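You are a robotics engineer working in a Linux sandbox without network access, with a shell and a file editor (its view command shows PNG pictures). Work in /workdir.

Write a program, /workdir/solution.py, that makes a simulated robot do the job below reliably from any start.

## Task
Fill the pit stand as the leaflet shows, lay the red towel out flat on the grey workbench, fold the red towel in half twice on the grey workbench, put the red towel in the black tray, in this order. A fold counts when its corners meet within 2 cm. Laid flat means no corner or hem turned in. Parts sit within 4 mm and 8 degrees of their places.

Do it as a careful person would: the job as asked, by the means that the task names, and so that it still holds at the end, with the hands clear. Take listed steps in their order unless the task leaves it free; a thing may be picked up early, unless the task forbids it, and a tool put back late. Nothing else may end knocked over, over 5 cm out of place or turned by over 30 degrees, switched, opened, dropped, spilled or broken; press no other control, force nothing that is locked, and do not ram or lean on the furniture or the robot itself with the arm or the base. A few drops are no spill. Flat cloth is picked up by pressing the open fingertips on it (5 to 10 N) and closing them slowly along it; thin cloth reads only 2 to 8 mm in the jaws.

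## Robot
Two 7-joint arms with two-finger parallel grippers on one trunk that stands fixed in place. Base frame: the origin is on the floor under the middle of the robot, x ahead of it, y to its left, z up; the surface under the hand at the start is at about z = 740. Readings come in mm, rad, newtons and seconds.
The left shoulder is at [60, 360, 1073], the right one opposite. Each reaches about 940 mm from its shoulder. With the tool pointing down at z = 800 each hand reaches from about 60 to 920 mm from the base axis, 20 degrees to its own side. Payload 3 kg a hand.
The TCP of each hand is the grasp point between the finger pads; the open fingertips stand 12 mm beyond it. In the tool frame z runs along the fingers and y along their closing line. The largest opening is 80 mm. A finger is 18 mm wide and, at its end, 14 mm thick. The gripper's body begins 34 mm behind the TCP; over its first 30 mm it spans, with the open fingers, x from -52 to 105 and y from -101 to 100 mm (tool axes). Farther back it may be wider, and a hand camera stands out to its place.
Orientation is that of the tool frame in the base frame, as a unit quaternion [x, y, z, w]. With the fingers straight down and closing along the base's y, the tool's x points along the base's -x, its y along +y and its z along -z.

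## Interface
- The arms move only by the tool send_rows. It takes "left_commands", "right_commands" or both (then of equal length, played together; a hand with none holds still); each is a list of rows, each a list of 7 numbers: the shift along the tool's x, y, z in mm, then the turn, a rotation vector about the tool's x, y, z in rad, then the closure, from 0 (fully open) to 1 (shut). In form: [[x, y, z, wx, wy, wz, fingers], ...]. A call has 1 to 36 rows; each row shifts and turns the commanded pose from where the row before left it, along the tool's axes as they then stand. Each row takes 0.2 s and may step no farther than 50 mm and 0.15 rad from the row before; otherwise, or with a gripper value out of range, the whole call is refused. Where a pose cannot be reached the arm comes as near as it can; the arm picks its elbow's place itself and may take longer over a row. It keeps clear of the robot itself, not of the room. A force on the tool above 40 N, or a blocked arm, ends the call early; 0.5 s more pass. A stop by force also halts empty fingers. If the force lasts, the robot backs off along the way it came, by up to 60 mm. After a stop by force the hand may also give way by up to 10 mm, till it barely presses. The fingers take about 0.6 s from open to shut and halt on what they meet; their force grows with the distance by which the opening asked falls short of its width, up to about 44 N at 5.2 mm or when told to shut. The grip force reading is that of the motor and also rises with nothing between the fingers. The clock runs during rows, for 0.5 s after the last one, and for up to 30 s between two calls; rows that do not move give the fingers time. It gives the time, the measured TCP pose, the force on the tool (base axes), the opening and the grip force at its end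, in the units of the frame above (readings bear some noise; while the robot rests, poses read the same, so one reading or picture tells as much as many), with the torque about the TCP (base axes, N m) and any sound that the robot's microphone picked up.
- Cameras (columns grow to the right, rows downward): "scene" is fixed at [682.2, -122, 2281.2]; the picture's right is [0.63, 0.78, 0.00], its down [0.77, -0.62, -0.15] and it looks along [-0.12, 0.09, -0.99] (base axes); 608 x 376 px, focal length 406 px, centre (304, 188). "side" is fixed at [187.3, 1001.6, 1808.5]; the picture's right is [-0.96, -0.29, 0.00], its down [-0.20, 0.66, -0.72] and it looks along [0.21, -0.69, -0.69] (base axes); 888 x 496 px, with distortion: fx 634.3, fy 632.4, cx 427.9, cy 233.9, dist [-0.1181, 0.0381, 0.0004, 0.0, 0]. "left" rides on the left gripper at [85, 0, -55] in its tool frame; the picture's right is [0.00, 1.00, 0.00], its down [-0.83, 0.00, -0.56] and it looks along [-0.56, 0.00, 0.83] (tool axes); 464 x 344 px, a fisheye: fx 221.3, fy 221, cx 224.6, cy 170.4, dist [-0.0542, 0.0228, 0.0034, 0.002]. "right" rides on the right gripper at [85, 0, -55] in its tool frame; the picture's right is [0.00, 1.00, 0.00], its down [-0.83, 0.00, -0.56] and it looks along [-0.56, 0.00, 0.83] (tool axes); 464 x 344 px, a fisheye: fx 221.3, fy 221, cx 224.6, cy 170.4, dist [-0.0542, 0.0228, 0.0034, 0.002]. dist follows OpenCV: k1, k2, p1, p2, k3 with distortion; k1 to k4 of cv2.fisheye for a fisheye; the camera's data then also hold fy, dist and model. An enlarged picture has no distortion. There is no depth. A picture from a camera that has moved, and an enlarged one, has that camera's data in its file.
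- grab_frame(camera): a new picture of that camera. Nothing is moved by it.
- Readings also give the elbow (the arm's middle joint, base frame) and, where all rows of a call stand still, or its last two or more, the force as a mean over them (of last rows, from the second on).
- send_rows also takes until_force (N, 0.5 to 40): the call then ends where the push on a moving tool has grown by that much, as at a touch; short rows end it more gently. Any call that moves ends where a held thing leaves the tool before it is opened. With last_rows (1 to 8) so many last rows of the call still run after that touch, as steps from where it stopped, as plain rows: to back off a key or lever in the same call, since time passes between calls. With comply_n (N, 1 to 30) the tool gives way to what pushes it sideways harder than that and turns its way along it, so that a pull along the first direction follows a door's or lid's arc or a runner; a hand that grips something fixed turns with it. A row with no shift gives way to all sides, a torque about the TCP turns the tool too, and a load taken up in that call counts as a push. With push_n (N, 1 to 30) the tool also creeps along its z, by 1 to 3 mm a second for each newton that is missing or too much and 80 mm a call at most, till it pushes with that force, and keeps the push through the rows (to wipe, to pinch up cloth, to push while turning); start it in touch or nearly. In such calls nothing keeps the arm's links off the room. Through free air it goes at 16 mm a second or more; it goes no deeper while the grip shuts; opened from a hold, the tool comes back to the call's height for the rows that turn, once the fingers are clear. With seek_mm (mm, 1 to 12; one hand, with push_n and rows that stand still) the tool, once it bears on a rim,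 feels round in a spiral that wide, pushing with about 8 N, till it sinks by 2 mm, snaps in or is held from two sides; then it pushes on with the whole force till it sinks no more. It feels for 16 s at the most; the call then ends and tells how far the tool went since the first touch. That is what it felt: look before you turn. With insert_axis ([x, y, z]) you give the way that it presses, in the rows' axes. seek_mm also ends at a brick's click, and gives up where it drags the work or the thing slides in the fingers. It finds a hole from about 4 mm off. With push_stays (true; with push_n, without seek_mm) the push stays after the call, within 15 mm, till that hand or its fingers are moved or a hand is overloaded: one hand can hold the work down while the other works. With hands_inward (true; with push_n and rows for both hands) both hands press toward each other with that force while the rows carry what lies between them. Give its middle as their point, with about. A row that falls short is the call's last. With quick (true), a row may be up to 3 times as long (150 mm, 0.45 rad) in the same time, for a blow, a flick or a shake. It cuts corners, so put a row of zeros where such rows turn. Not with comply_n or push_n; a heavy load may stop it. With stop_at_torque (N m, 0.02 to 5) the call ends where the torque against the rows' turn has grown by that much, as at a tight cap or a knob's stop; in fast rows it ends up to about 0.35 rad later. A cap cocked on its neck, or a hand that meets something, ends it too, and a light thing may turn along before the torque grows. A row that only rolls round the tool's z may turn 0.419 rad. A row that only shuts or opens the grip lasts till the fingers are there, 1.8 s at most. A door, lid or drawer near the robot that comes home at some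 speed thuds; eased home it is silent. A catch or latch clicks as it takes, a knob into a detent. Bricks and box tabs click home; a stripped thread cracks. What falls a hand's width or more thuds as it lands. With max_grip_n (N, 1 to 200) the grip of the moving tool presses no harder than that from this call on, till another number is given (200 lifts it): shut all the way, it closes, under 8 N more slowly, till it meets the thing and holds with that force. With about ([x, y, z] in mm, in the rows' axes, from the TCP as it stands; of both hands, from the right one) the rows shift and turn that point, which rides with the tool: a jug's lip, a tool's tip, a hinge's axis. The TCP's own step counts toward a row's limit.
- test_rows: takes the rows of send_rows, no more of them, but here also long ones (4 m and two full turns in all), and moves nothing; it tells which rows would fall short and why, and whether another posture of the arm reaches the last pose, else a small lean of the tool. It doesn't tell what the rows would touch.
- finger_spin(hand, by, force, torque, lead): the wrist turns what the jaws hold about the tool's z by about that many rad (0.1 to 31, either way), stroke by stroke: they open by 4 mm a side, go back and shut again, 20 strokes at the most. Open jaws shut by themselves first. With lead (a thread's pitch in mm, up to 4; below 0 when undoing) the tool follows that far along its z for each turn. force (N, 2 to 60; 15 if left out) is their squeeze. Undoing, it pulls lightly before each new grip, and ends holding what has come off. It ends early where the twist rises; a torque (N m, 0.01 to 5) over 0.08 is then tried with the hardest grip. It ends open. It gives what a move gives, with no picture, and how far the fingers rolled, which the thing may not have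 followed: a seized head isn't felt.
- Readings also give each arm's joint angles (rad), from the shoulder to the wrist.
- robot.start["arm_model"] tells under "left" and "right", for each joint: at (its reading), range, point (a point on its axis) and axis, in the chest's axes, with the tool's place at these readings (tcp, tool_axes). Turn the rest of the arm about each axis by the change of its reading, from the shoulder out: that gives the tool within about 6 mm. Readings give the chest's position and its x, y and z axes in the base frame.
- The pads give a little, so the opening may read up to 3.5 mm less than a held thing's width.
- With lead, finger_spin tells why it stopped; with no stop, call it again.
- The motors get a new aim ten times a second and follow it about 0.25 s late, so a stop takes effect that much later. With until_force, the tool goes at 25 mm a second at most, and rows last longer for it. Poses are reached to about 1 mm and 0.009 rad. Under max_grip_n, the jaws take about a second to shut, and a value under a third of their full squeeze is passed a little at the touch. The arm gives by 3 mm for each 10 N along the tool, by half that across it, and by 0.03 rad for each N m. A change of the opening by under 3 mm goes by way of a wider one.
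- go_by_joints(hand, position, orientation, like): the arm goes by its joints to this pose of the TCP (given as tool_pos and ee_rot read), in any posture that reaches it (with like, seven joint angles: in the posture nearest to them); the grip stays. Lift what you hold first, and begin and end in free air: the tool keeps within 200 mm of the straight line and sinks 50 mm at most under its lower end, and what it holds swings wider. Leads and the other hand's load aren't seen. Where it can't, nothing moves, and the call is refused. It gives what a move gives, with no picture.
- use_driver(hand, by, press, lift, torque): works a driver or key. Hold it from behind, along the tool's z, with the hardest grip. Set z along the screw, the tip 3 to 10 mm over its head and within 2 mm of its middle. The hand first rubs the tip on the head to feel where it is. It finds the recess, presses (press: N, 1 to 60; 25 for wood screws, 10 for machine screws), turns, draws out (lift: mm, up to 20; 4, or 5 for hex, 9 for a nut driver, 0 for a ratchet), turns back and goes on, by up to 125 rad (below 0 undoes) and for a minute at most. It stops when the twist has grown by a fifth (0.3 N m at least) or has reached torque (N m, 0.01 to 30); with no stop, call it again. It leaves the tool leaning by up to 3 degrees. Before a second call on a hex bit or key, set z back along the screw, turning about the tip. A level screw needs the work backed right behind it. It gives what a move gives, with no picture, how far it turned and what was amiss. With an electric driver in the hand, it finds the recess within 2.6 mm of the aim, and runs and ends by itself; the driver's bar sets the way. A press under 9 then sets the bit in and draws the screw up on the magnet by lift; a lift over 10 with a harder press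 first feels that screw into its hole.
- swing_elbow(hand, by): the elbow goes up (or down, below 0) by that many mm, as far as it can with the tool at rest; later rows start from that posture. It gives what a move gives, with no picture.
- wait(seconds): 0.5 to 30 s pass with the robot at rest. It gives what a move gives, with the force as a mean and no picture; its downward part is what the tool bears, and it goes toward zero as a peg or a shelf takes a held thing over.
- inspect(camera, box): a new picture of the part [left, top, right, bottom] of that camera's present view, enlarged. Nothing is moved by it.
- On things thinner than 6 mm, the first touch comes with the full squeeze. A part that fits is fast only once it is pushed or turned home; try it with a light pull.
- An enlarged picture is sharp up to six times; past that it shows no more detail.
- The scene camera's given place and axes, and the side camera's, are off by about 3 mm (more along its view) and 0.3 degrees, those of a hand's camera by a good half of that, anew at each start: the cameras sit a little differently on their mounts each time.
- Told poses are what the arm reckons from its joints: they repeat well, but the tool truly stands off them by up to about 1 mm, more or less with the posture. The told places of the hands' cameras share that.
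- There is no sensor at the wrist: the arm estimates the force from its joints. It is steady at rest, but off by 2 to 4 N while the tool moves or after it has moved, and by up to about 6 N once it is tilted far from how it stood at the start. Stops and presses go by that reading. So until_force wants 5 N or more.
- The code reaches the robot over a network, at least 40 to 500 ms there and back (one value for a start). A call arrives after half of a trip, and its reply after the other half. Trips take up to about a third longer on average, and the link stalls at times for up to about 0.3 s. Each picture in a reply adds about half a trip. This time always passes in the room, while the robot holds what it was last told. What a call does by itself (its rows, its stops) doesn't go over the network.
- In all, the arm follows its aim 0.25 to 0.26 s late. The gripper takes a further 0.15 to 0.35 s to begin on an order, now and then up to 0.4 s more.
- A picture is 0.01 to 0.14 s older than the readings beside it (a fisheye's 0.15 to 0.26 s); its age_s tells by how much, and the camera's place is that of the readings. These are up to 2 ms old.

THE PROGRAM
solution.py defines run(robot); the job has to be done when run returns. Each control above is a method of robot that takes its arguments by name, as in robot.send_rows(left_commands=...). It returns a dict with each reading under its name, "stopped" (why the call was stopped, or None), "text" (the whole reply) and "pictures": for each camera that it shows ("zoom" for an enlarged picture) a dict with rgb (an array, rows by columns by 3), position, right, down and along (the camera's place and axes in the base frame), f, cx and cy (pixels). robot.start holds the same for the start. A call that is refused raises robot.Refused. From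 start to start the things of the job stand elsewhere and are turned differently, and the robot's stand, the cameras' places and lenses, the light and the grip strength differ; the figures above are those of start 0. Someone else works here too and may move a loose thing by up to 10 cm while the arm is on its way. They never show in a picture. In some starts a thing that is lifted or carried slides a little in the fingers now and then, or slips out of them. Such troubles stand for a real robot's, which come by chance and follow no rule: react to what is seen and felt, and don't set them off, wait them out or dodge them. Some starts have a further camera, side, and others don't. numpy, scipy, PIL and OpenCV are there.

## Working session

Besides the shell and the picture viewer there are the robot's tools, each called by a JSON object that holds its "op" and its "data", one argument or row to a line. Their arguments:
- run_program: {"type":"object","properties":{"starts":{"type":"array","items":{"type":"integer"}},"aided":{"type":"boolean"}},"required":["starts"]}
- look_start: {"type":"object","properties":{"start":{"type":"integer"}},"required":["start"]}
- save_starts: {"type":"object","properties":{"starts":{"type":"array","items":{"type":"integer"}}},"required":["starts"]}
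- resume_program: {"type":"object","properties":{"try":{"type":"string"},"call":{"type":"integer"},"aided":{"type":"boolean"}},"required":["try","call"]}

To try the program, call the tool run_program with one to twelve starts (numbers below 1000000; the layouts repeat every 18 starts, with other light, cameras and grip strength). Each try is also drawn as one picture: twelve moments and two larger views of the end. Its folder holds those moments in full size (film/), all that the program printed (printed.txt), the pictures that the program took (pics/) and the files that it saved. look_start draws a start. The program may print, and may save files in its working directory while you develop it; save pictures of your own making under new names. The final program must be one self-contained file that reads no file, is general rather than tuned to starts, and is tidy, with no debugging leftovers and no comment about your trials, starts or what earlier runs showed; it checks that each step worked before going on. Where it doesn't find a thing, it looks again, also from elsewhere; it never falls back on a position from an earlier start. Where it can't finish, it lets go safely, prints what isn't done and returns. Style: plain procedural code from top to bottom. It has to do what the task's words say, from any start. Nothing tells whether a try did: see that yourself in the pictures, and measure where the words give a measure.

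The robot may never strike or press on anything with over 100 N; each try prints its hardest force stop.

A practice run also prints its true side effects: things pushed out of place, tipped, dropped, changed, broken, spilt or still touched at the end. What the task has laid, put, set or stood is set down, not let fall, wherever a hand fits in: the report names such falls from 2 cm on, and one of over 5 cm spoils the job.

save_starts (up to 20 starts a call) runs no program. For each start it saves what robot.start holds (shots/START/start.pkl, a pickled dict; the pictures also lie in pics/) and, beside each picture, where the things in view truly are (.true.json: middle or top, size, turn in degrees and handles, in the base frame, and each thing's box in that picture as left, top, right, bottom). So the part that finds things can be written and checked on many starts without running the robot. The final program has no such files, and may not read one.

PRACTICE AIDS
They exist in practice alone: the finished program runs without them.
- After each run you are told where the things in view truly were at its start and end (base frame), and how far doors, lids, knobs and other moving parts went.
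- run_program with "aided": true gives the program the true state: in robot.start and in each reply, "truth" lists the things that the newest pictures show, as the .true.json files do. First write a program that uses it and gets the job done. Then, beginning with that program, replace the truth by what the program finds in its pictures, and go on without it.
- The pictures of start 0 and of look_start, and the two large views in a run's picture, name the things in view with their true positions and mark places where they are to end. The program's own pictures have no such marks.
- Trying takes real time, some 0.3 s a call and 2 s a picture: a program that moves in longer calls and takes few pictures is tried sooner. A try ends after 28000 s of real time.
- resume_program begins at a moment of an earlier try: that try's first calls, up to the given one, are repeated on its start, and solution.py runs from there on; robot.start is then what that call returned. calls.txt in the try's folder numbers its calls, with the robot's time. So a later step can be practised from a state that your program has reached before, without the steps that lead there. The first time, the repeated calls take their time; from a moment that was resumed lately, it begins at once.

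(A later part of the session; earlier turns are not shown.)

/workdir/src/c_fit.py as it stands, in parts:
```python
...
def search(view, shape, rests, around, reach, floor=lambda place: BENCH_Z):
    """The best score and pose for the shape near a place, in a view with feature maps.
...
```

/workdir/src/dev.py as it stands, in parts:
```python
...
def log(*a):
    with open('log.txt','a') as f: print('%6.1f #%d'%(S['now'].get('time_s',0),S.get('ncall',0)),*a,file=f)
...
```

{"op": "run_program", "data": {
  "starts": [54,55,60,61,62,64,67,69,71,63,50],
  "aided": true
}}

```text
start 54: the program ran to its end; ended at 601 s after 403 calls; force stops 0; side effects: none; picture: runs/029_start54/film.png
truly, at the start (base frame, mm): pit stand middle [379.0, 261.0, 751.0], turned -93.0 degrees; red oil tube middle [669.0, 347.0, 785.0], turned -147.0 degrees; yellow oil tube middle [491.0, 424.0, 779.0], turned -97.0 degrees; green oil tube middle [648.0, 21.0, 779.0], turned -144.0 degrees; hard case battery middle [595.0, -4.0, 769.0], turned 101.0 degrees; hard case battery middle [709.0, 110.0, 769.0], turned 22.0 degrees; purple nut driver middle [546.0, 240.0, 754.0], turned -90.0 degrees; orange nut driver middle [546.0, 336.0, 754.0], turned -90.0 degrees; teal nut driver middle [546.0, 144.0, 754.0], turned -90.0 degrees; pink nut driver middle [546.0, 288.0, 754.0], turned -90.0 degrees; silver nut driver middle [546.0, 192.0, 754.0], turned -90.0 degrees; red towel middle [719.0, -340.0, 758.0], its own corners [[694.0, -332.0, 743.0], [641.0, -429.0, 743.0], [859.0, -381.0, 744.0], [698.0, -188.0, 744.0]], 38% lying open; grey workbench top [720.0, -10.0, 740.0], turned 90.0 degrees; towel tray top [439.0, -352.0, 744.0], turned -89.0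 degrees; pit stand leaflet middle [844.0, 145.0, 873.0], turned -90.0 degrees; pit kit board middle [580.0, 240.0, 743.0], turned -90.0 degrees
truly, at the end (base frame, mm): pit stand middle [379.0, 261.0, 751.0], turned -93.0 degrees; red oil tube middle [669.0, 347.0, 785.0], turned -147.0 degrees; yellow oil tube middle [491.0, 424.0, 779.0], turned -97.0 degrees; green oil tube middle [404.0, 253.0, 784.0], turned -81.0 degrees; hard case battery middle [400.0, 175.0, 774.0], turned -93.0 degrees; hard case battery middle [403.0, 213.0, 774.0], turned 87.0 degrees; purple nut driver middle [546.0, 240.0, 754.0], turned -90.0 degrees; orange nut driver middle [546.0, 336.0, 754.0], turned -90.0 degrees; teal nut driver middle [546.0, 144.0, 754.0], turned -90.0 degrees; pink nut driver middle [546.0, 288.0, 754.0], turned -90.0 degrees; silver nut driver middle [546.0, 192.0, 754.0], turned -90.0 degrees; red towel middle [424.0, -360.0, 757.0], its own corners [[491.0, -294.0, 761.0], [498.0, -283.0, 760.0], [500.0, -270.0, 747.0], [475.0, -291.0, 773.0]], 28% lying open; grey workbench top [720.0, -10.0, 740.0], turned 90.0 degrees; towel tray top [433.0, -352.0, 744.0], turned -89.0 degrees; black tray middle [433.0, -352.0, 755.0], turned -89.0 degrees

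start 55: the program ran to its end; ended at 585 s after 382 calls; force stops 0; side effects: none; picture: runs/029_start55/film.png
truly, at the start (base frame, mm): pit stand middle [455.0, 257.0, 751.0], turned -100.0 degrees; red oil tube middle [576.0, -14.0, 779.0], turned -140.0 degrees; yellow oil tube middle [736.0, 9.0, 779.0], turned 77.0 degrees; green oil tube middle [426.0, 83.0, 779.0], turned 127.0 degrees; hard case battery middle [610.0, -66.0, 769.0], turned 3.0 degrees; hard case battery middle [776.0, 153.0, 769.0], turned -141.0 degrees; purple nut driver middle [596.0, 190.0, 754.0], turned -90.0 degrees; orange nut driver middle [596.0, 286.0, 754.0], turned -90.0 degrees; teal nut driver middle [596.0, 94.0, 754.0], turned -90.0 degrees; pink nut driver middle [596.0, 238.0, 754.0], turned -90.0 degrees; silver nut driver middle [596.0, 142.0, 754.0], turned -90.0 degrees; red towel middle [773.0, -359.0, 759.0], its own corners [[750.0, -349.0, 743.0], [692.0, -447.0, 743.0], [911.0, -406.0, 744.0], [758.0, -210.0, 744.0]], 39% lying open; grey workbench top [770.0, -60.0, 740.0], turned 90.0 degrees; towel tray top [493.0, -435.0, 744.0], turned -85.0 degrees; pit kit board middle [630.0, 190.0, 743.0], turned -90.0 degrees; black tray middle [493.0, -435.0, 755.0], turned -85.0 degrees
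truly, at the end (base frame, mm): pit stand middle [455.0, 257.0, 751.0], turned -100.0 degrees; red oil tube middle [494.0, 329.0, 784.0], turned -76.0 degrees; yellow oil tube middle [486.0, 288.0, 784.0], turned 72.0 degrees; green oil tube middle [480.0, 247.0, 784.0], turned 173.0 degrees; hard case battery middle [467.0, 170.0, 774.0], turned 80.0 degrees; hard case battery middle [473.0, 207.0, 774.0], turned -100.0 degrees; purple nut driver middle [596.0, 190.0, 754.0], turned -90.0 degrees; orange nut driver middle [596.0, 286.0, 754.0], turned -90.0 degrees; teal nut driver middle [596.0, 94.0, 754.0], turned -90.0 degrees; pink nut driver middle [596.0, 238.0, 754.0], turned -90.0 degrees; silver nut driver middle [596.0, 142.0, 754.0], turned -90.0 degrees; red towel middle [503.0, -442.0, 757.0], its own corners [[582.0, -369.0, 755.0], [579.0, -355.0, 747.0], [555.0, -371.0, 764.0], [571.0, -373.0, 759.0]], 28% lying open; grey workbench top [770.0, -60.0, 740.0], turned 90.0 degrees; towel tray top [493.0, -446.0, 744.0], turned -85.0 degrees; black tray middle [493.0, -446.0, 755.0], turned -85.0 degrees

start 60: the program ran to its end; ended at 424 s after 254 calls; force stops 0; side effects: none; picture: runs/029_start60/film.png
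truly, at the start (base frame, mm): pit stand middle [347.0, 393.0, 751.0], turned -91.0 degrees; red oil tube middle [540.0, 24.0, 779.0], turned 47.0 degrees; yellow oil tube middle [661.0, 339.0, 779.0], turned -126.0 degrees; green oil tube middle [667.0, 290.0, 779.0], turned -157.0 degrees; hard case battery middle [601.0, 156.0, 769.0], turned 86.0 degrees; hard case battery middle [394.0, 214.0, 769.0], turned 71.0 degrees; purple nut driver middle [496.0, 290.0, 754.0], turned -90.0 degrees; orange nut driver middle [496.0, 386.0, 754.0], turned -90.0 degrees; teal nut driver middle [496.0, 194.0, 754.0], turned -90.0 degrees; pink nut driver middle [496.0, 338.0, 754.0], turned -90.0 degrees; silver nut driver middle [496.0, 242.0, 754.0], turned -90.0 degrees; red towel middle [681.0, -319.0, 758.0], its own corners [[659.0, -302.0, 743.0], [576.0, -370.0, 743.0], [800.0, -406.0, 744.0], [726.0, -185.0, 744.0]], 36% lying open; grey workbench top [670.0, 40.0, 740.0], turned 90.0 degrees; towel tray top [383.0, -277.0, 744.0], turned -92.0 degrees; pit kit board middle [530.0, 290.0, 743.0], turned -90.0 degrees; orange t-shirt middle [670.0, 534.0, 775.0], its own corners (two of the hem, then the upper outer ends) [[674.0, 615.0, 742.0], [693.0, 539.0, 741.0], [571.0, 518.0, 741.0], [743.0, 595.0, 743.0]], the middle of its top edge [617.0, 442.0, 742.0], 17% lying open
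truly, at the end (base frame, mm): pit stand middle [347.0, 393.0, 751.0], turned -91.0 degrees; red oil tube middle [374.0, 471.0, 784.0], turned 36.0 degrees; yellow oil tube middle [661.0, 339.0, 779.0], turned -126.0 degrees; green oil tube middle [667.0, 290.0, 779.0], turned -157.0 degrees; hard case battery middle [372.0, 346.0, 774.0], turned -91.0 degrees; hard case battery middle [372.0, 308.0, 774.0], turned 89.0 degrees; purple nut driver middle [496.0, 290.0, 754.0], turned -90.0 degrees; orange nut driver middle [496.0, 386.0, 754.0], turned -90.0 degrees; teal nut driver middle [496.0, 194.0, 754.0], turned -90.0 degrees; pink nut driver middle [496.0, 338.0, 754.0], turned -90.0 degrees; silver nut driver middle [496.0, 242.0, 754.0], turned -90.0 degrees; red towel middle [383.0, -269.0, 757.0], its own corners [[464.0, -183.0, 748.0], [465.0, -198.0, 753.0], [450.0, -203.0, 759.0], [434.0, -197.0, 766.0]], 28% lying open; grey workbench top [670.0, 40.0, 740.0], turned 90.0 degrees; towel tray top [382.0, -278.0, 744.0], turned -92.0 degrees; black tray middle [382.0, -278.0, 755.0], turned -92.0 degrees

start 61: the program ran to its end; ended at 482 s after 286 calls; force stops 0; side effects: none; picture: runs/029_start61/film.png
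truly, at the start (base frame, mm): pit stand middle [394.0, 264.0, 751.0], turned -85.0 degrees; red oil tube middle [500.0, 91.0, 779.0], turned 121.0 degrees; yellow oil tube middle [576.0, 465.0, 779.0], turned -32.0 degrees; green oil tube middle [559.0, 65.0, 779.0], turned 178.0 degrees; hard case battery middle [669.0, 254.0, 775.0], turned 131.0 degrees; hard case battery middle [704.0, 345.0, 769.0], turned -166.0 degrees; purple nut driver middle [546.0, 240.0, 754.0], turned -90.0 degrees; orange nut driver middle [546.0, 336.0, 754.0], turned -90.0 degrees; teal nut driver middle [546.0, 144.0, 754.0], turned -90.0 degrees; pink nut driver middle [546.0, 288.0, 754.0], turned -90.0 degrees; silver nut driver middle [546.0, 192.0, 754.0], turned -90.0 degrees; red towel middle [723.0, -408.0, 759.0], its own corners [[709.0, -388.0, 743.0], [619.0, -460.0, 743.0], [827.0, -511.0, 744.0], [744.0, -276.0, 743.0]], 35% lying open; grey workbench top [720.0, -10.0, 740.0], turned 90.0 degrees; towel tray top [438.0, -249.0, 744.0], turned -93.0 degrees; pit kit board middle [580.0, 240.0, 743.0], turned -90.0 degrees; black tray middle [438.0, -249.0, 755.0], turned -93.0 degrees
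truly, at the end (base frame, mm): pit stand middle [394.0, 264.0, 751.0], turned -85.0 degrees; red oil tube middle [413.0, 345.0, 784.0], turned 125.0 degrees; yellow oil tube middle [576.0, 465.0, 779.0], turned -32.0 degrees; green oil tube middle [421.0, 261.0, 784.0], turned -174.0 degrees; hard case battery middle [669.0, 254.0, 775.0], turned 131.0 degrees; hard case battery middle [704.0, 345.0, 769.0], turned -166.0 degrees; purple nut driver middle [546.0, 240.0, 754.0], turned -90.0 degrees; orange nut driver middle [546.0, 336.0, 754.0], turned -90.0 degrees; teal nut driver middle [546.0, 144.0, 754.0], turned -90.0 degrees; pink nut driver middle [546.0, 288.0, 754.0], turned -90.0 degrees; silver nut driver middle [546.0, 192.0, 754.0], turned -90.0 degrees; red towel middle [437.0, -229.0, 756.0], its own corners [[509.0, -147.0, 772.0], [509.0, -154.0, 766.0], [498.0, -165.0, 763.0], [480.0, -159.0, 770.0]], 29% lying open; grey workbench top [720.0, -10.0, 740.0], turned 90.0 degrees; towel tray top [432.0, -247.0, 744.0], turned -94.0 degrees; black tray middle [432.0, -247.0, 755.0], turned -94.0 degrees

start 62: the program ran to its end; ended at 586 s after 351 calls; force stops 0; side effects: none; picture: runs/029_start62/film.png
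truly, at the start (base frame, mm): pit stand middle [436.0, 435.0, 751.0], turned -81.0 degrees; red oil tube middle [534.0, 42.0, 779.0], turned -47.0 degrees; yellow oil tube middle [592.0, 502.0, 779.0], turned -127.0 degrees; green oil tube middle [678.0, 362.0, 785.0], turned 145.0 degrees; hard case battery middle [504.0, 181.0, 769.0], turned -31.0 degrees; hard case battery middle [536.0, 504.0, 769.0], turned 175.0 degrees; purple nut driver middle [596.0, 340.0, 754.0], turned -88.0 degrees; orange nut driver middle [593.0, 436.0, 754.0], turned -88.0 degrees; teal nut driver middle [600.0, 244.0, 754.0], turned -88.0 degrees; pink nut driver middle [595.0, 388.0, 754.0], turned -88.0 degrees; silver nut driver middle [598.0, 292.0, 754.0], turned -88.0 degrees; red towel middle [791.0, -252.0, 758.0], its own corners [[771.0, -233.0, 743.0], [684.0, -299.0, 743.0], [910.0, -342.0, 744.0], [828.0, -100.0, 744.0]], 38% lying open; grey workbench top [770.0, 90.0, 740.0], turned 90.0 degrees; towel tray top [515.0, -200.0, 744.0], turned -85.0 degrees; pit kit board middle [630.0, 342.0, 743.0], turned -88.0 degrees; black tray middle [515.0, -200.0, 755.0], turned -85.0 degrees
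truly, at the end (base frame, mm): pit stand middle [436.0, 435.0, 751.0], turned -81.0 degrees; red oil tube middle [449.0, 516.0, 784.0], turned 52.0 degrees; yellow oil tube middle [592.0, 502.0, 779.0], turned -127.0 degrees; green oil tube middle [678.0, 362.0, 785.0], turned 145.0 degrees; hard case battery middle [469.0, 394.0, 774.0], turned -81.0 degrees; hard case battery middle [536.0, 504.0, 769.0], turned 175.0 degrees; purple nut driver middle [596.0, 340.0, 754.0], turned -88.0 degrees; orange nut driver middle [593.0, 436.0, 754.0], turned -88.0 degrees; teal nut driver middle [600.0, 244.0, 754.0], turned -88.0 degrees; pink nut driver middle [595.0, 388.0, 754.0], turned -88.0 degrees; silver nut driver middle [598.0, 292.0, 754.0], turned -88.0 degrees; red towel middle [517.0, -192.0, 756.0], its own corners [[567.0, -124.0, 759.0], [604.0, -117.0, 761.0], [604.0, -104.0, 747.0], [554.0, -116.0, 769.0]], 29% lying open; grey workbench top [770.0, 90.0, 740.0], turned 90.0 degrees; towel tray top [511.0, -199.0, 744.0], turned -87.0 degrees; black tray middle [511.0, -199.0, 755.0], turned -87.0 degrees

start 64: the program ran to its end; ended at 489 s after 328 calls; force stops 1, the hardest at 40 N; side effects: none; picture: runs/029_start64/film.png
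truly, at the start (base frame, mm): pit stand middle [338.0, 290.0, 751.0], turned -95.0 degrees; red oil tube middle [637.0, 399.0, 779.0], turned -152.0 degrees; yellow oil tube middle [581.0, 153.0, 779.0], turned 77.0 degrees; green oil tube middle [492.0, 132.0, 779.0], turned 115.0 degrees; hard case battery middle [588.0, 93.0, 769.0], turned -4.0 degrees; hard case battery middle [677.0, 289.0, 769.0], turned 3.0 degrees; purple nut driver middle [496.0, 340.0, 754.0], turned -90.0 degrees; orange nut driver middle [496.0, 436.0, 754.0], turned -90.0 degrees; teal nut driver middle [496.0, 244.0, 754.0], turned -90.0 degrees; pink nut driver middle [496.0, 388.0, 754.0], turned -90.0 degrees; silver nut driver middle [496.0, 292.0, 754.0], turned -90.0 degrees; red towel middle [680.0, -238.0, 760.0], its own corners [[657.0, -218.0, 743.0], [592.0, -320.0, 743.0], [814.0, -296.0, 744.0], [676.0, -94.0, 744.0]], 37% lying open; grey workbench top [670.0, 90.0, 740.0], turned 90.0 degrees; towel tray top [394.0, -277.0, 744.0], turned -84.0 degrees; pit kit board middle [530.0, 340.0, 743.0], turned -90.0 degrees; pit stand leaflet middle [831.0, 251.0, 873.0], turned -90.0 degrees
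truly, at the end (base frame, mm): pit stand middle [338.0, 290.0, 751.0], turned -95.0 degrees; red oil tube middle [637.0, 399.0, 779.0], turned -152.0 degrees; yellow oil tube middle [367.0, 324.0, 784.0], turned 2.0 degrees; green oil tube middle [363.0, 282.0, 784.0], turned -143.0 degrees; hard case battery middle [357.0, 203.0, 774.0], turned 85.0 degrees; hard case battery middle [360.0, 241.0, 774.0], turned 85.0 degrees; purple nut driver middle [496.0, 340.0, 754.0], turned -90.0 degrees; orange nut driver middle [496.0, 436.0, 754.0], turned -90.0 degrees; teal nut driver middle [496.0, 244.0, 754.0], turned -90.0 degrees; pink nut driver middle [496.0, 388.0, 754.0], turned -90.0 degrees; silver nut driver middle [496.0, 292.0, 754.0], turned -90.0 degrees; red towel middle [385.0, -277.0, 756.0], its own corners [[445.0, -180.0, 749.0], [450.0, -194.0, 753.0], [452.0, -206.0, 760.0], [436.0, -201.0, 766.0]], 28% lying open; grey workbench top [670.0, 90.0, 740.0], turned 90.0 degrees; towel tray top [398.0, -268.0, 744.0], turned -83.0 degrees; black tray middle [398.0, -268.0, 755.0], turned -83.0 degrees

start 67: the program ran to its end; ended at 801 s after 534 calls; force stops 1, the hardest at 48 N; side effects: pit towel is still touched; picture: runs/029_start67/film.png
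truly, at the start (base frame, mm): pit stand middle [368.0, 272.0, 751.0], turned -88.0 degrees; red oil tube middle [518.0, 3.0, 779.0], turned -6.0 degrees; yellow oil tube middle [515.0, 455.0, 779.0], turned -14.0 degrees; green oil tube middle [648.0, 81.0, 779.0], turned 54.0 degrees; hard case battery middle [409.0, 6.0, 769.0], turned -154.0 degrees; hard case battery middle [575.0, 189.0, 775.0], turned 45.0 degrees; purple nut driver middle [496.0, 240.0, 754.0], turned -90.0 degrees; orange nut driver middle [496.0, 336.0, 754.0], turned -90.0 degrees; teal nut driver middle [496.0, 144.0, 754.0], turned -90.0 degrees; pink nut driver middle [496.0, 288.0, 754.0], turned -90.0 degrees; silver nut driver middle [496.0, 192.0, 754.0], turned -90.0 degrees; red towel middle [695.0, -327.0, 760.0], its own corners [[680.0, -295.0, 743.0], [589.0, -366.0, 743.0], [797.0, -429.0, 743.0], [760.0, -203.0, 744.0]], 33% lying open; grey workbench top [670.0, -10.0, 740.0], turned 90.0 degrees; towel tray top [389.0, -389.0, 744.0], turned -90.0 degrees; pit kit board middle [530.0, 240.0, 743.0], turned -90.0 degrees; pit stand leaflet middle [815.0, 144.0, 873.0], turned -87.0 degrees
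truly, at the end (base frame, mm): pit stand middle [367.0, 272.0, 751.0], turned -88.0 degrees; red oil tube middle [391.0, 351.0, 784.0], turned 176.0 degrees; yellow oil tube middle [515.0, 455.0, 779.0], turned -14.0 degrees; green oil tube middle [393.0, 267.0, 784.0], turned 152.0 degrees; hard case battery middle [394.0, 227.0, 774.0], turned -88.0 degrees; hard case battery middle [395.0, 189.0, 774.0], turned 91.0 degrees; purple nut driver middle [496.0, 240.0, 754.0], turned -90.0 degrees; orange nut driver middle [496.0, 336.0, 754.0], turned -90.0 degrees; teal nut driver middle [496.0, 144.0, 754.0], turned -90.0 degrees; pink nut driver middle [496.0, 288.0, 754.0], turned -90.0 degrees; silver nut driver middle [496.0, 192.0, 754.0], turned -90.0 degrees; red towel middle [476.0, -87.0, 750.0], its own corners [[353.0, -229.0, 750.0], [620.0, -240.0, 743.0], [630.0, 58.0, 743.0], [350.0, 64.0, 750.0]], 89% lying open; grey workbench top [670.0, -10.0, 740.0], turned 90.0 degrees; towel tray top [391.0, -266.0, 744.0], turned -101.0 degrees; black tray middle [391.0, -266.0, 755.0], turned -101.0 degrees; pit kit board middle [530.0, 240.0, 743.0], turned -90.0 degrees
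TimeoutError()

start 69: the program ran to its end; ended at 473 s after 323 calls; force stops 0; side effects: towel tray was pushed out of place; picture: runs/029_start69/film.png
truly, at the start (base frame, mm): pit stand middle [351.0, 114.0, 751.0], turned -102.0 degrees; red oil tube middle [364.0, 268.0, 779.0], turned 78.0 degrees; yellow oil tube middle [423.0, 361.0, 779.0], turned -43.0 degrees; green oil tube middle [670.0, 334.0, 753.0], turned -80.0 degrees; hard case battery middle [648.0, 236.0, 769.0], turned -18.0 degrees; hard case battery middle [614.0, 44.0, 769.0], turned 69.0 degrees; purple nut driver middle [496.0, 190.0, 754.0], turned -90.0 degrees; orange nut driver middle [496.0, 286.0, 754.0], turned -90.0 degrees; teal nut driver middle [496.0, 94.0, 754.0], turned -90.0 degrees; pink nut driver middle [496.0, 238.0, 754.0], turned -90.0 degrees; silver nut driver middle [496.0, 142.0, 754.0], turned -90.0 degrees; red towel middle [692.0, -433.0, 758.0], its own corners [[673.0, -415.0, 743.0], [582.0, -474.0, 743.0], [805.0, -529.0, 744.0], [739.0, -288.0, 744.0]], 37% lying open; grey workbench top [670.0, -60.0, 740.0], turned 90.0 degrees; towel tray top [413.0, -332.0, 744.0], turned -93.0 degrees; pit stand leaflet middle [822.0, 93.0, 873.0], turned -95.0 degrees; black tray middle [413.0, -332.0, 755.0], turned -93.0 degrees
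truly, at the end (base frame, mm): pit stand middle [351.0, 115.0, 751.0], turned -102.0 degrees; red oil tube middle [364.0, 268.0, 779.0], turned 78.0 degrees; yellow oil tube middle [423.0, 361.0, 779.0], turned -43.0 degrees; green oil tube middle [670.0, 334.0, 753.0], turned -80.0 degrees; hard case battery middle [648.0, 236.0, 769.0], turned -18.0 degrees; hard case battery middle [359.0, 28.0, 774.0], turned 79.0 degrees; purple nut driver middle [496.0, 190.0, 754.0], turned -90.0 degrees; orange nut driver middle [496.0, 286.0, 754.0], turned -90.0 degrees; teal nut driver middle [496.0, 94.0, 754.0], turned -90.0 degrees; pink nut driver middle [496.0, 238.0, 754.0], turned -90.0 degrees; silver nut driver middle [496.0, 142.0, 754.0], turned -90.0 degrees; red towel middle [377.0, -67.0, 756.0], its own corners [[501.0, -162.0, 743.0], [437.0, 8.0, 744.0], [247.0, -92.0, 748.0], [234.0, -84.0, 736.0]], 37% lying open; grey workbench top [670.0, -60.0, 740.0], turned 90.0 degrees; towel tray top [413.0, -491.0, 744.0], turned -93.0 degrees; pit kit board middle [530.0, 190.0, 743.0], turned -90.0 degrees
Trouble('go_by_joints was refused: it found no way there; nothing moved')

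start 71: the program ran to its end; ended at 536 s after 340 calls; force stops 0; side effects: towel tray was pushed out of place; picture: runs/029_start71/film.png
truly, at the start (base frame, mm): pit stand middle [342.0, 185.0, 751.0], turned 82.0 degrees; red oil tube middle [655.0, 54.0, 779.0], turned -23.0 degrees; yellow oil tube middle [660.0, 168.0, 779.0], turned 30.0 degrees; green oil tube middle [602.0, 191.0, 785.0], turned -96.0 degrees; hard case battery middle [383.0, 349.0, 769.0], turned 97.0 degrees; hard case battery middle [556.0, -6.0, 769.0], turned 130.0 degrees; purple nut driver middle [496.0, 190.0, 754.0], turned -90.0 degrees; orange nut driver middle [496.0, 286.0, 754.0], turned -90.0 degrees; teal nut driver middle [496.0, 94.0, 754.0], turned -90.0 degrees; pink nut driver middle [496.0, 238.0, 754.0], turned -90.0 degrees; silver nut driver middle [496.0, 142.0, 754.0], turned -90.0 degrees; red towel middle [671.0, -391.0, 759.0], its own corners [[648.0, -380.0, 743.0], [589.0, -477.0, 743.0], [809.0, -439.0, 744.0], [651.0, -240.0, 744.0]], 38% lying open; grey workbench top [670.0, -60.0, 740.0], turned 90.0 degrees; towel tray top [386.0, -367.0, 744.0], turned -92.0 degrees; black tray middle [386.0, -367.0, 755.0], turned -92.0 degrees; pit stand leaflet middle [795.0, 92.0, 873.0], turned -90.0 degrees
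truly, at the end (base frame, mm): pit stand middle [342.0, 185.0, 751.0], turned 82.0 degrees; red oil tube middle [305.0, 111.0, 784.0], turned -108.0 degrees; yellow oil tube middle [660.0, 168.0, 779.0], turned 30.0 degrees; green oil tube middle [602.0, 191.0, 785.0], turned -96.0 degrees; hard case battery middle [383.0, 349.0, 769.0], turned 97.0 degrees; hard case battery middle [323.0, 235.0, 774.0], turned 82.0 degrees; purple nut driver middle [496.0, 190.0, 754.0], turned -90.0 degrees; orange nut driver middle [496.0, 286.0, 754.0], turned -90.0 degrees; teal nut driver middle [496.0, 94.0, 754.0], turned -90.0 degrees; pink nut driver middle [496.0, 238.0, 754.0], turned -90.0 degrees; silver nut driver middle [496.0, 142.0, 754.0], turned -90.0 degrees; red towel middle [390.0, -118.0, 755.0], its own corners [[456.0, -293.0, 745.0], [418.0, -122.0, 778.0], [296.0, -80.0, 750.0], [266.0, -73.0, 745.0]], 39% lying open; grey workbench top [670.0, -60.0, 740.0], turned 90.0 degrees; pit kit board middle [530.0, 190.0, 743.0], turned -90.0 degrees; pit stand leaflet middle [795.0, 92.0, 873.0], turned -90.0 degrees
Trouble('go_by_joints was refused: it found no way there; nothing moved')

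start 63: the program ran to its end; ended at 453 s after 287 calls; force stops 0; side effects: none; picture: runs/029_start63/film.png
truly, at the start (base frame, mm): pit stand middle [355.0, 290.0, 751.0], turned -90.0 degrees; red oil tube middle [630.0, 122.0, 779.0], turned 15.0 degrees; yellow oil tube middle [665.0, 214.0, 779.0], turned 144.0 degrees; green oil tube middle [678.0, 304.0, 779.0], turned 95.0 degrees; hard case battery middle [275.0, 328.0, 769.0], turned 21.0 degrees; hard case battery middle [681.0, 389.0, 769.0], turned 72.0 degrees; purple nut driver middle [496.0, 290.0, 754.0], turned -90.0 degrees; orange nut driver middle [496.0, 386.0, 754.0], turned -90.0 degrees; teal nut driver middle [496.0, 194.0, 754.0], turned -90.0 degrees; pink nut driver middle [496.0, 338.0, 754.0], turned -90.0 degrees; silver nut driver middle [496.0, 242.0, 754.0], turned -90.0 degrees; red towel middle [686.0, -309.0, 758.0], its own corners [[666.0, -287.0, 743.0], [573.0, -346.0, 743.0], [814.0, -394.0, 744.0], [749.0, -175.0, 744.0]], 37% lying open; grey workbench top [670.0, 40.0, 740.0], turned 90.0 degrees; towel tray top [395.0, -267.0, 744.0], turned -87.0 degrees; black tray middle [395.0, -267.0, 755.0], turned -87.0 degrees; pit kit board middle [530.0, 290.0, 743.0], turned -90.0 degrees
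truly, at the end (base frame, mm): pit stand middle [355.0, 290.0, 751.0], turned -90.0 degrees; red oil tube middle [380.0, 368.0, 784.0], turned -14.0 degrees; yellow oil tube middle [380.0, 326.0, 784.0], turned 165.0 degrees; green oil tube middle [678.0, 304.0, 779.0], turned 95.0 degrees; hard case battery middle [275.0, 328.0, 769.0], turned 21.0 degrees; hard case battery middle [681.0, 389.0, 769.0], turned 72.0 degrees; purple nut driver middle [496.0, 290.0, 754.0], turned -90.0 degrees; orange nut driver middle [496.0, 386.0, 754.0], turned -90.0 degrees; teal nut driver middle [496.0, 194.0, 754.0], turned -90.0 degrees; pink nut driver middle [496.0, 338.0, 754.0], turned -90.0 degrees; silver nut driver middle [496.0, 242.0, 754.0], turned -90.0 degrees; red towel middle [402.0, -252.0, 756.0], its own corners [[479.0, -158.0, 755.0], [484.0, -176.0, 754.0], [467.0, -193.0, 760.0], [448.0, -185.0, 768.0]], 30% lying open; grey workbench top [670.0, 40.0, 740.0], turned 90.0 degrees; towel tray top [395.0, -268.0, 744.0], turned -86.0 degrees; black tray middle [395.0, -268.0, 755.0], turned -86.0 degrees

start 50: the program ran to its end; ended at 499 s after 255 calls; force stops 0; side effects: none; picture: runs/029_start50/film.png
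truly, at the start (base frame, mm): pit stand middle [364.0, 344.0, 751.0], turned -94.0 degrees; red oil tube middle [275.0, 341.0, 779.0], turned 6.0 degrees; yellow oil tube middle [518.0, 111.0, 779.0], turned -44.0 degrees; green oil tube middle [676.0, 372.0, 779.0], turned -170.0 degrees; hard case battery middle [615.0, 252.0, 775.0], turned -147.0 degrees; hard case battery middle [646.0, 452.0, 769.0], turned 162.0 degrees; purple nut driver middle [496.0, 340.0, 754.0], turned -90.0 degrees; orange nut driver middle [496.0, 436.0, 754.0], turned -90.0 degrees; teal nut driver middle [496.0, 244.0, 754.0], turned -90.0 degrees; pink nut driver middle [496.0, 388.0, 754.0], turned -90.0 degrees; silver nut driver middle [496.0, 292.0, 754.0], turned -90.0 degrees; red towel middle [683.0, -316.0, 759.0], its own corners [[670.0, -287.0, 743.0], [573.0, -337.0, 743.0], [789.0, -418.0, 743.0], [758.0, -196.0, 745.0]], 34% lying open; grey workbench top [670.0, 90.0, 740.0], turned 90.0 degrees; towel tray top [397.0, -283.0, 744.0], turned -87.0 degrees; pit kit board middle [530.0, 340.0, 743.0], turned -90.0 degrees; black tray middle [397.0, -283.0, 755.0], turned -87.0 degrees
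truly, at the end (base frame, mm): pit stand middle [364.0, 344.0, 751.0], turned -94.0 degrees; red oil tube middle [275.0, 341.0, 779.0], turned 6.0 degrees; yellow oil tube middle [392.0, 378.0, 784.0], turned 101.0 degrees; green oil tube middle [676.0, 372.0, 779.0], turned -170.0 degrees; hard case battery middle [386.0, 296.0, 774.0], turned -94.0 degrees; hard case battery middle [646.0, 452.0, 769.0], turned 162.0 degrees; purple nut driver middle [496.0, 340.0, 754.0], turned -90.0 degrees; orange nut driver middle [496.0, 436.0, 754.0], turned -90.0 degrees; teal nut driver middle [496.0, 244.0, 754.0], turned -90.0 degrees; pink nut driver middle [496.0, 388.0, 754.0], turned -90.0 degrees; silver nut driver middle [496.0, 292.0, 754.0], turned -90.0 degrees; red towel middle [399.0, -272.0, 756.0], its own corners [[478.0, -187.0, 748.0], [481.0, -199.0, 754.0], [460.0, -198.0, 758.0], [443.0, -191.0, 768.0]], 28% lying open; grey workbench top [670.0, 90.0, 740.0], turned 90.0 degrees; towel tray top [395.0, -281.0, 744.0], turned -86.0 degrees; black tray middle [395.0, -281.0, 755.0], turned -86.0 degrees
```

```bash
cd /workdir; cat > tmp/ts.py <<'E'
# ts.py RUN : one line of towel events per start
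import re,glob,sys,numpy as np
for r in sorted(glob.glob('/workdir/runs/%s*'%sys.argv[1])):
    out=[]; n=0; sized=True
    for l in open(r+'/log.txt'):
        m=re.search(r'#\d+ view (\d+)',l)
        if m: n=int(m[1]); continue
        w=l.split()
        if len(w)<3: continue
        if 'TOWEL seen' in l:
            d=[int(x) for x in re.findall(r'(\d+)\.',l.split(']]')[1])]; op=float(w[4]); sized=False
            out.append('\n   ' if len(' '.join(out).split('\n')[-1])>150 else '|'); out.append('v%d %.2f'%(n,op)+(' d%d,%d'%tuple(d[:2]) if .45<op<.6 and d[2]>250 else ' D%d'%d[-1] if op<.32 else ''))
        elif w[2]=='size' and not sized:
            a=[float(x) for x in re.findall(r'-?\d+\.?\d*',l.split('size')[1])]; sized=True
            if a[2]<30: out.append('%.0fx%.0f/%.0f'%tuple(a))
        elif w[2] in('drag','spread','DONE'): out.append(w[2]+(w[3] if w[2]=='spread' else '')+('@'+w[0] if w[2]=='DONE' else ''))
        elif w[2:4]==['tray','slid']: out.append('slid')
        elif 'TOWEL pinched' in l: out.append('FOLD')
        elif 'TOWEL held' in l: out.append('PUT')
        elif w[2]=='TROUBLE': out.append('!'+w[0]+' '+' '.join(w[3:])[:70]+'!')
        elif 'leant' in l or 'out of reach' in l: out.append('?'+w[0]+' '+' '.join(w[4:])[:50])
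        elif 'Error' in l: out.append(l.strip()[:80])
    print(r.split('start')[1],*out)
E
python3 tmp/ts.py 029
```

```text
50 | v17 0.34 slid | v20 0.34 drag | v23 0.70 spread1 | v28 0.99 300x322/6 FOLD | v39 0.52 d8,10 308x160/7 FOLD | v51 0.27 D32 156x162/8 PUT | v57 0.27 D37 166x167/11 slid 
    v60 0.28 D39 166x167/11 DONE@498.3
54 | v26 0.38 slid | v29 0.38 drag | v32 0.83 drag | v35 0.55 spread1 | v40 0.91 310x302/19 spread1 | v45 0.89 spread1 | v50 1.00 319x298/5 FOLD | v61 0.52 d8,12 323x150/9 FOLD 
    v73 0.26 D20 156x152/10 PUT | v79 0.28 D32 170x170/20 slid | v82 0.28 D33 172x168/19 DONE@600.7
55 | v37 0.39 slid | v40 0.39 drag | v43 0.84 drag | v46 0.60 spread1 | v51 0.96 316x298/14 spread1 | v56 0.99 302x319/11 FOLD | v67 0.53 d10,13 305x159/8 FOLD 
    v79 0.27 D31 152x161/9 PUT | v85 0.28 D29 160x177/16 DONE@585.0
60 | v24 0.36 slid | v27 0.36 drag | v30 0.75 spread1 | v35 1.00 299x318/9 FOLD | v46 0.52 d6,10 303x160/8 FOLD | v58 0.27 D31 151x162/8 PUT | v64 0.28 D34 160x168/10 slid 
    v67 0.28 D33 161x170/9 DONE@423.6
61 | v19 0.35 slid | v22 0.35 drag | v25 0.83 spread1 | v30 1.00 307x318/9 FOLD | v41 0.52 d7,10 305x161/7 FOLD | v53 0.27 D31 159x161/7 PUT | v61 0.29 D33 132x156/23 slid 
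    v66 0.29 D31 149x162/24 DONE@475.3
62 | v19 0.38 slid | v22 0.38 drag | v25 0.78 drag | v28 0.83 drag | v31 0.59 d66,210 spread1 | v36 0.90 spread1 | v41 1.00 323x299/7 FOLD | v52 0.52 d6,11 322x151/6 FOLD 
    v64 0.28 D54 173x154/10 PUT | v70 0.29 D51 180x157/10 slid | v73 0.29 D51 180x159/9 DONE@586.0
63 | v19 0.37 slid | v22 0.37 drag !181.1 stopped in row 4 (right hand): the held thing left the tool; the comma! | v25 0.37 drag | v28 0.83 spread1 | v33 1.00 302x320/6 FOLD 
    v44 0.53 d4,9 302x159/4 FOLD | v56 0.28 D36 156x160/6 PUT | v62 0.30 D42 168x188/24 slid | v65 0.30 D41 168x188/23 DONE@453.2
64 | v31 0.37 slid | v34 0.37 spread1 | v39 0.99 298x321/8 FOLD | v50 0.52 d8,15 306x161/9 FOLD | v62 0.27 D17 151x161/9 PUT !456.5 stopped (right hand): the force on the tool passed its limit at 40 N (! 
    v68 0.28 D27 157x179/18 slid | v72 0.28 D27 160x187/20 DONE@486.6
67 | v31 0.33 drag | v34 0.70 drag | v37 0.79 drag | v40 0.54 spread1 | v45 0.80 spread1 | v50 1.00 320x301/5 FOLD | v61 0.52 d11,14 330x150/8 FOLD | v73 0.27 D22 161x153/9 PUT 
    v81 0.28 D24 163x187/24 drag | v84 0.29 D115 drag | v87 0.34 spread1 !649.2 stopped in row 6 (right hand): the force on the tool passed its limit ! 
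    v90 0.34 spread1 !679.9 the towel is no longer where it was! | v95 0.33 spread1 | v101 0.92 spread1 if r.get('time_s',0)>PAR.get('cap',1e9): raise TimeoutError
69 | v11 0.37 slid | v14 0.37 drag | v17 0.81 drag | v20 0.91 drag | v23 0.51 drag | v26 0.38 drag | v29 0.42 drag | v32 0.37 drag !333.6 go_by_joints was refused: it found no way there; nothing moved! 
    v33 0.37 drag !358.2 go_by_joints was refused: it found no way there; nothing moved! | v34 0.37 drag !378.8 go_by_joints was refused: it found no way there; nothing moved! 
    v35 0.37 drag !401.4 go_by_joints was refused: it found no way there; nothing moved! | v36 0.37 drag !422.6 go_by_joints was refused: it found no way there; nothing moved! 
    v37 0.37 drag !446.1 go_by_joints was refused: it found no way there; nothing moved! | v38 0.37 drag !453.8 the left arm has no clear way! | v39 0.37 drag !473.3 go_by_joints was refused: it found no way there; nothing moved!
71 | v17 0.38 slid | v20 0.38 drag | v23 0.92 drag | v26 0.54 drag | v29 0.44 drag | v32 0.39 drag !357.6 go_by_joints was refused: it found no way there; nothing moved! 
    v33 0.39 drag !384.4 go_by_joints was refused: it found no way there; nothing moved! | v34 0.39 drag !412.7 go_by_joints was refused: it found no way there; nothing moved! 
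    v35 0.39 drag !439.4 the towel is no longer where it was! | v38 0.39 drag !463.6 go_by_joints was refused: it found no way there; nothing moved! | v39 0.39 drag !487.8 the towel is no longer where it was! 
    v42 0.39 drag !509.4 go_by_joints was refused: it found no way there; nothing moved! | v43 0.39 drag !535.5 go_by_joints was refused: it found no way there; nothing moved!
```

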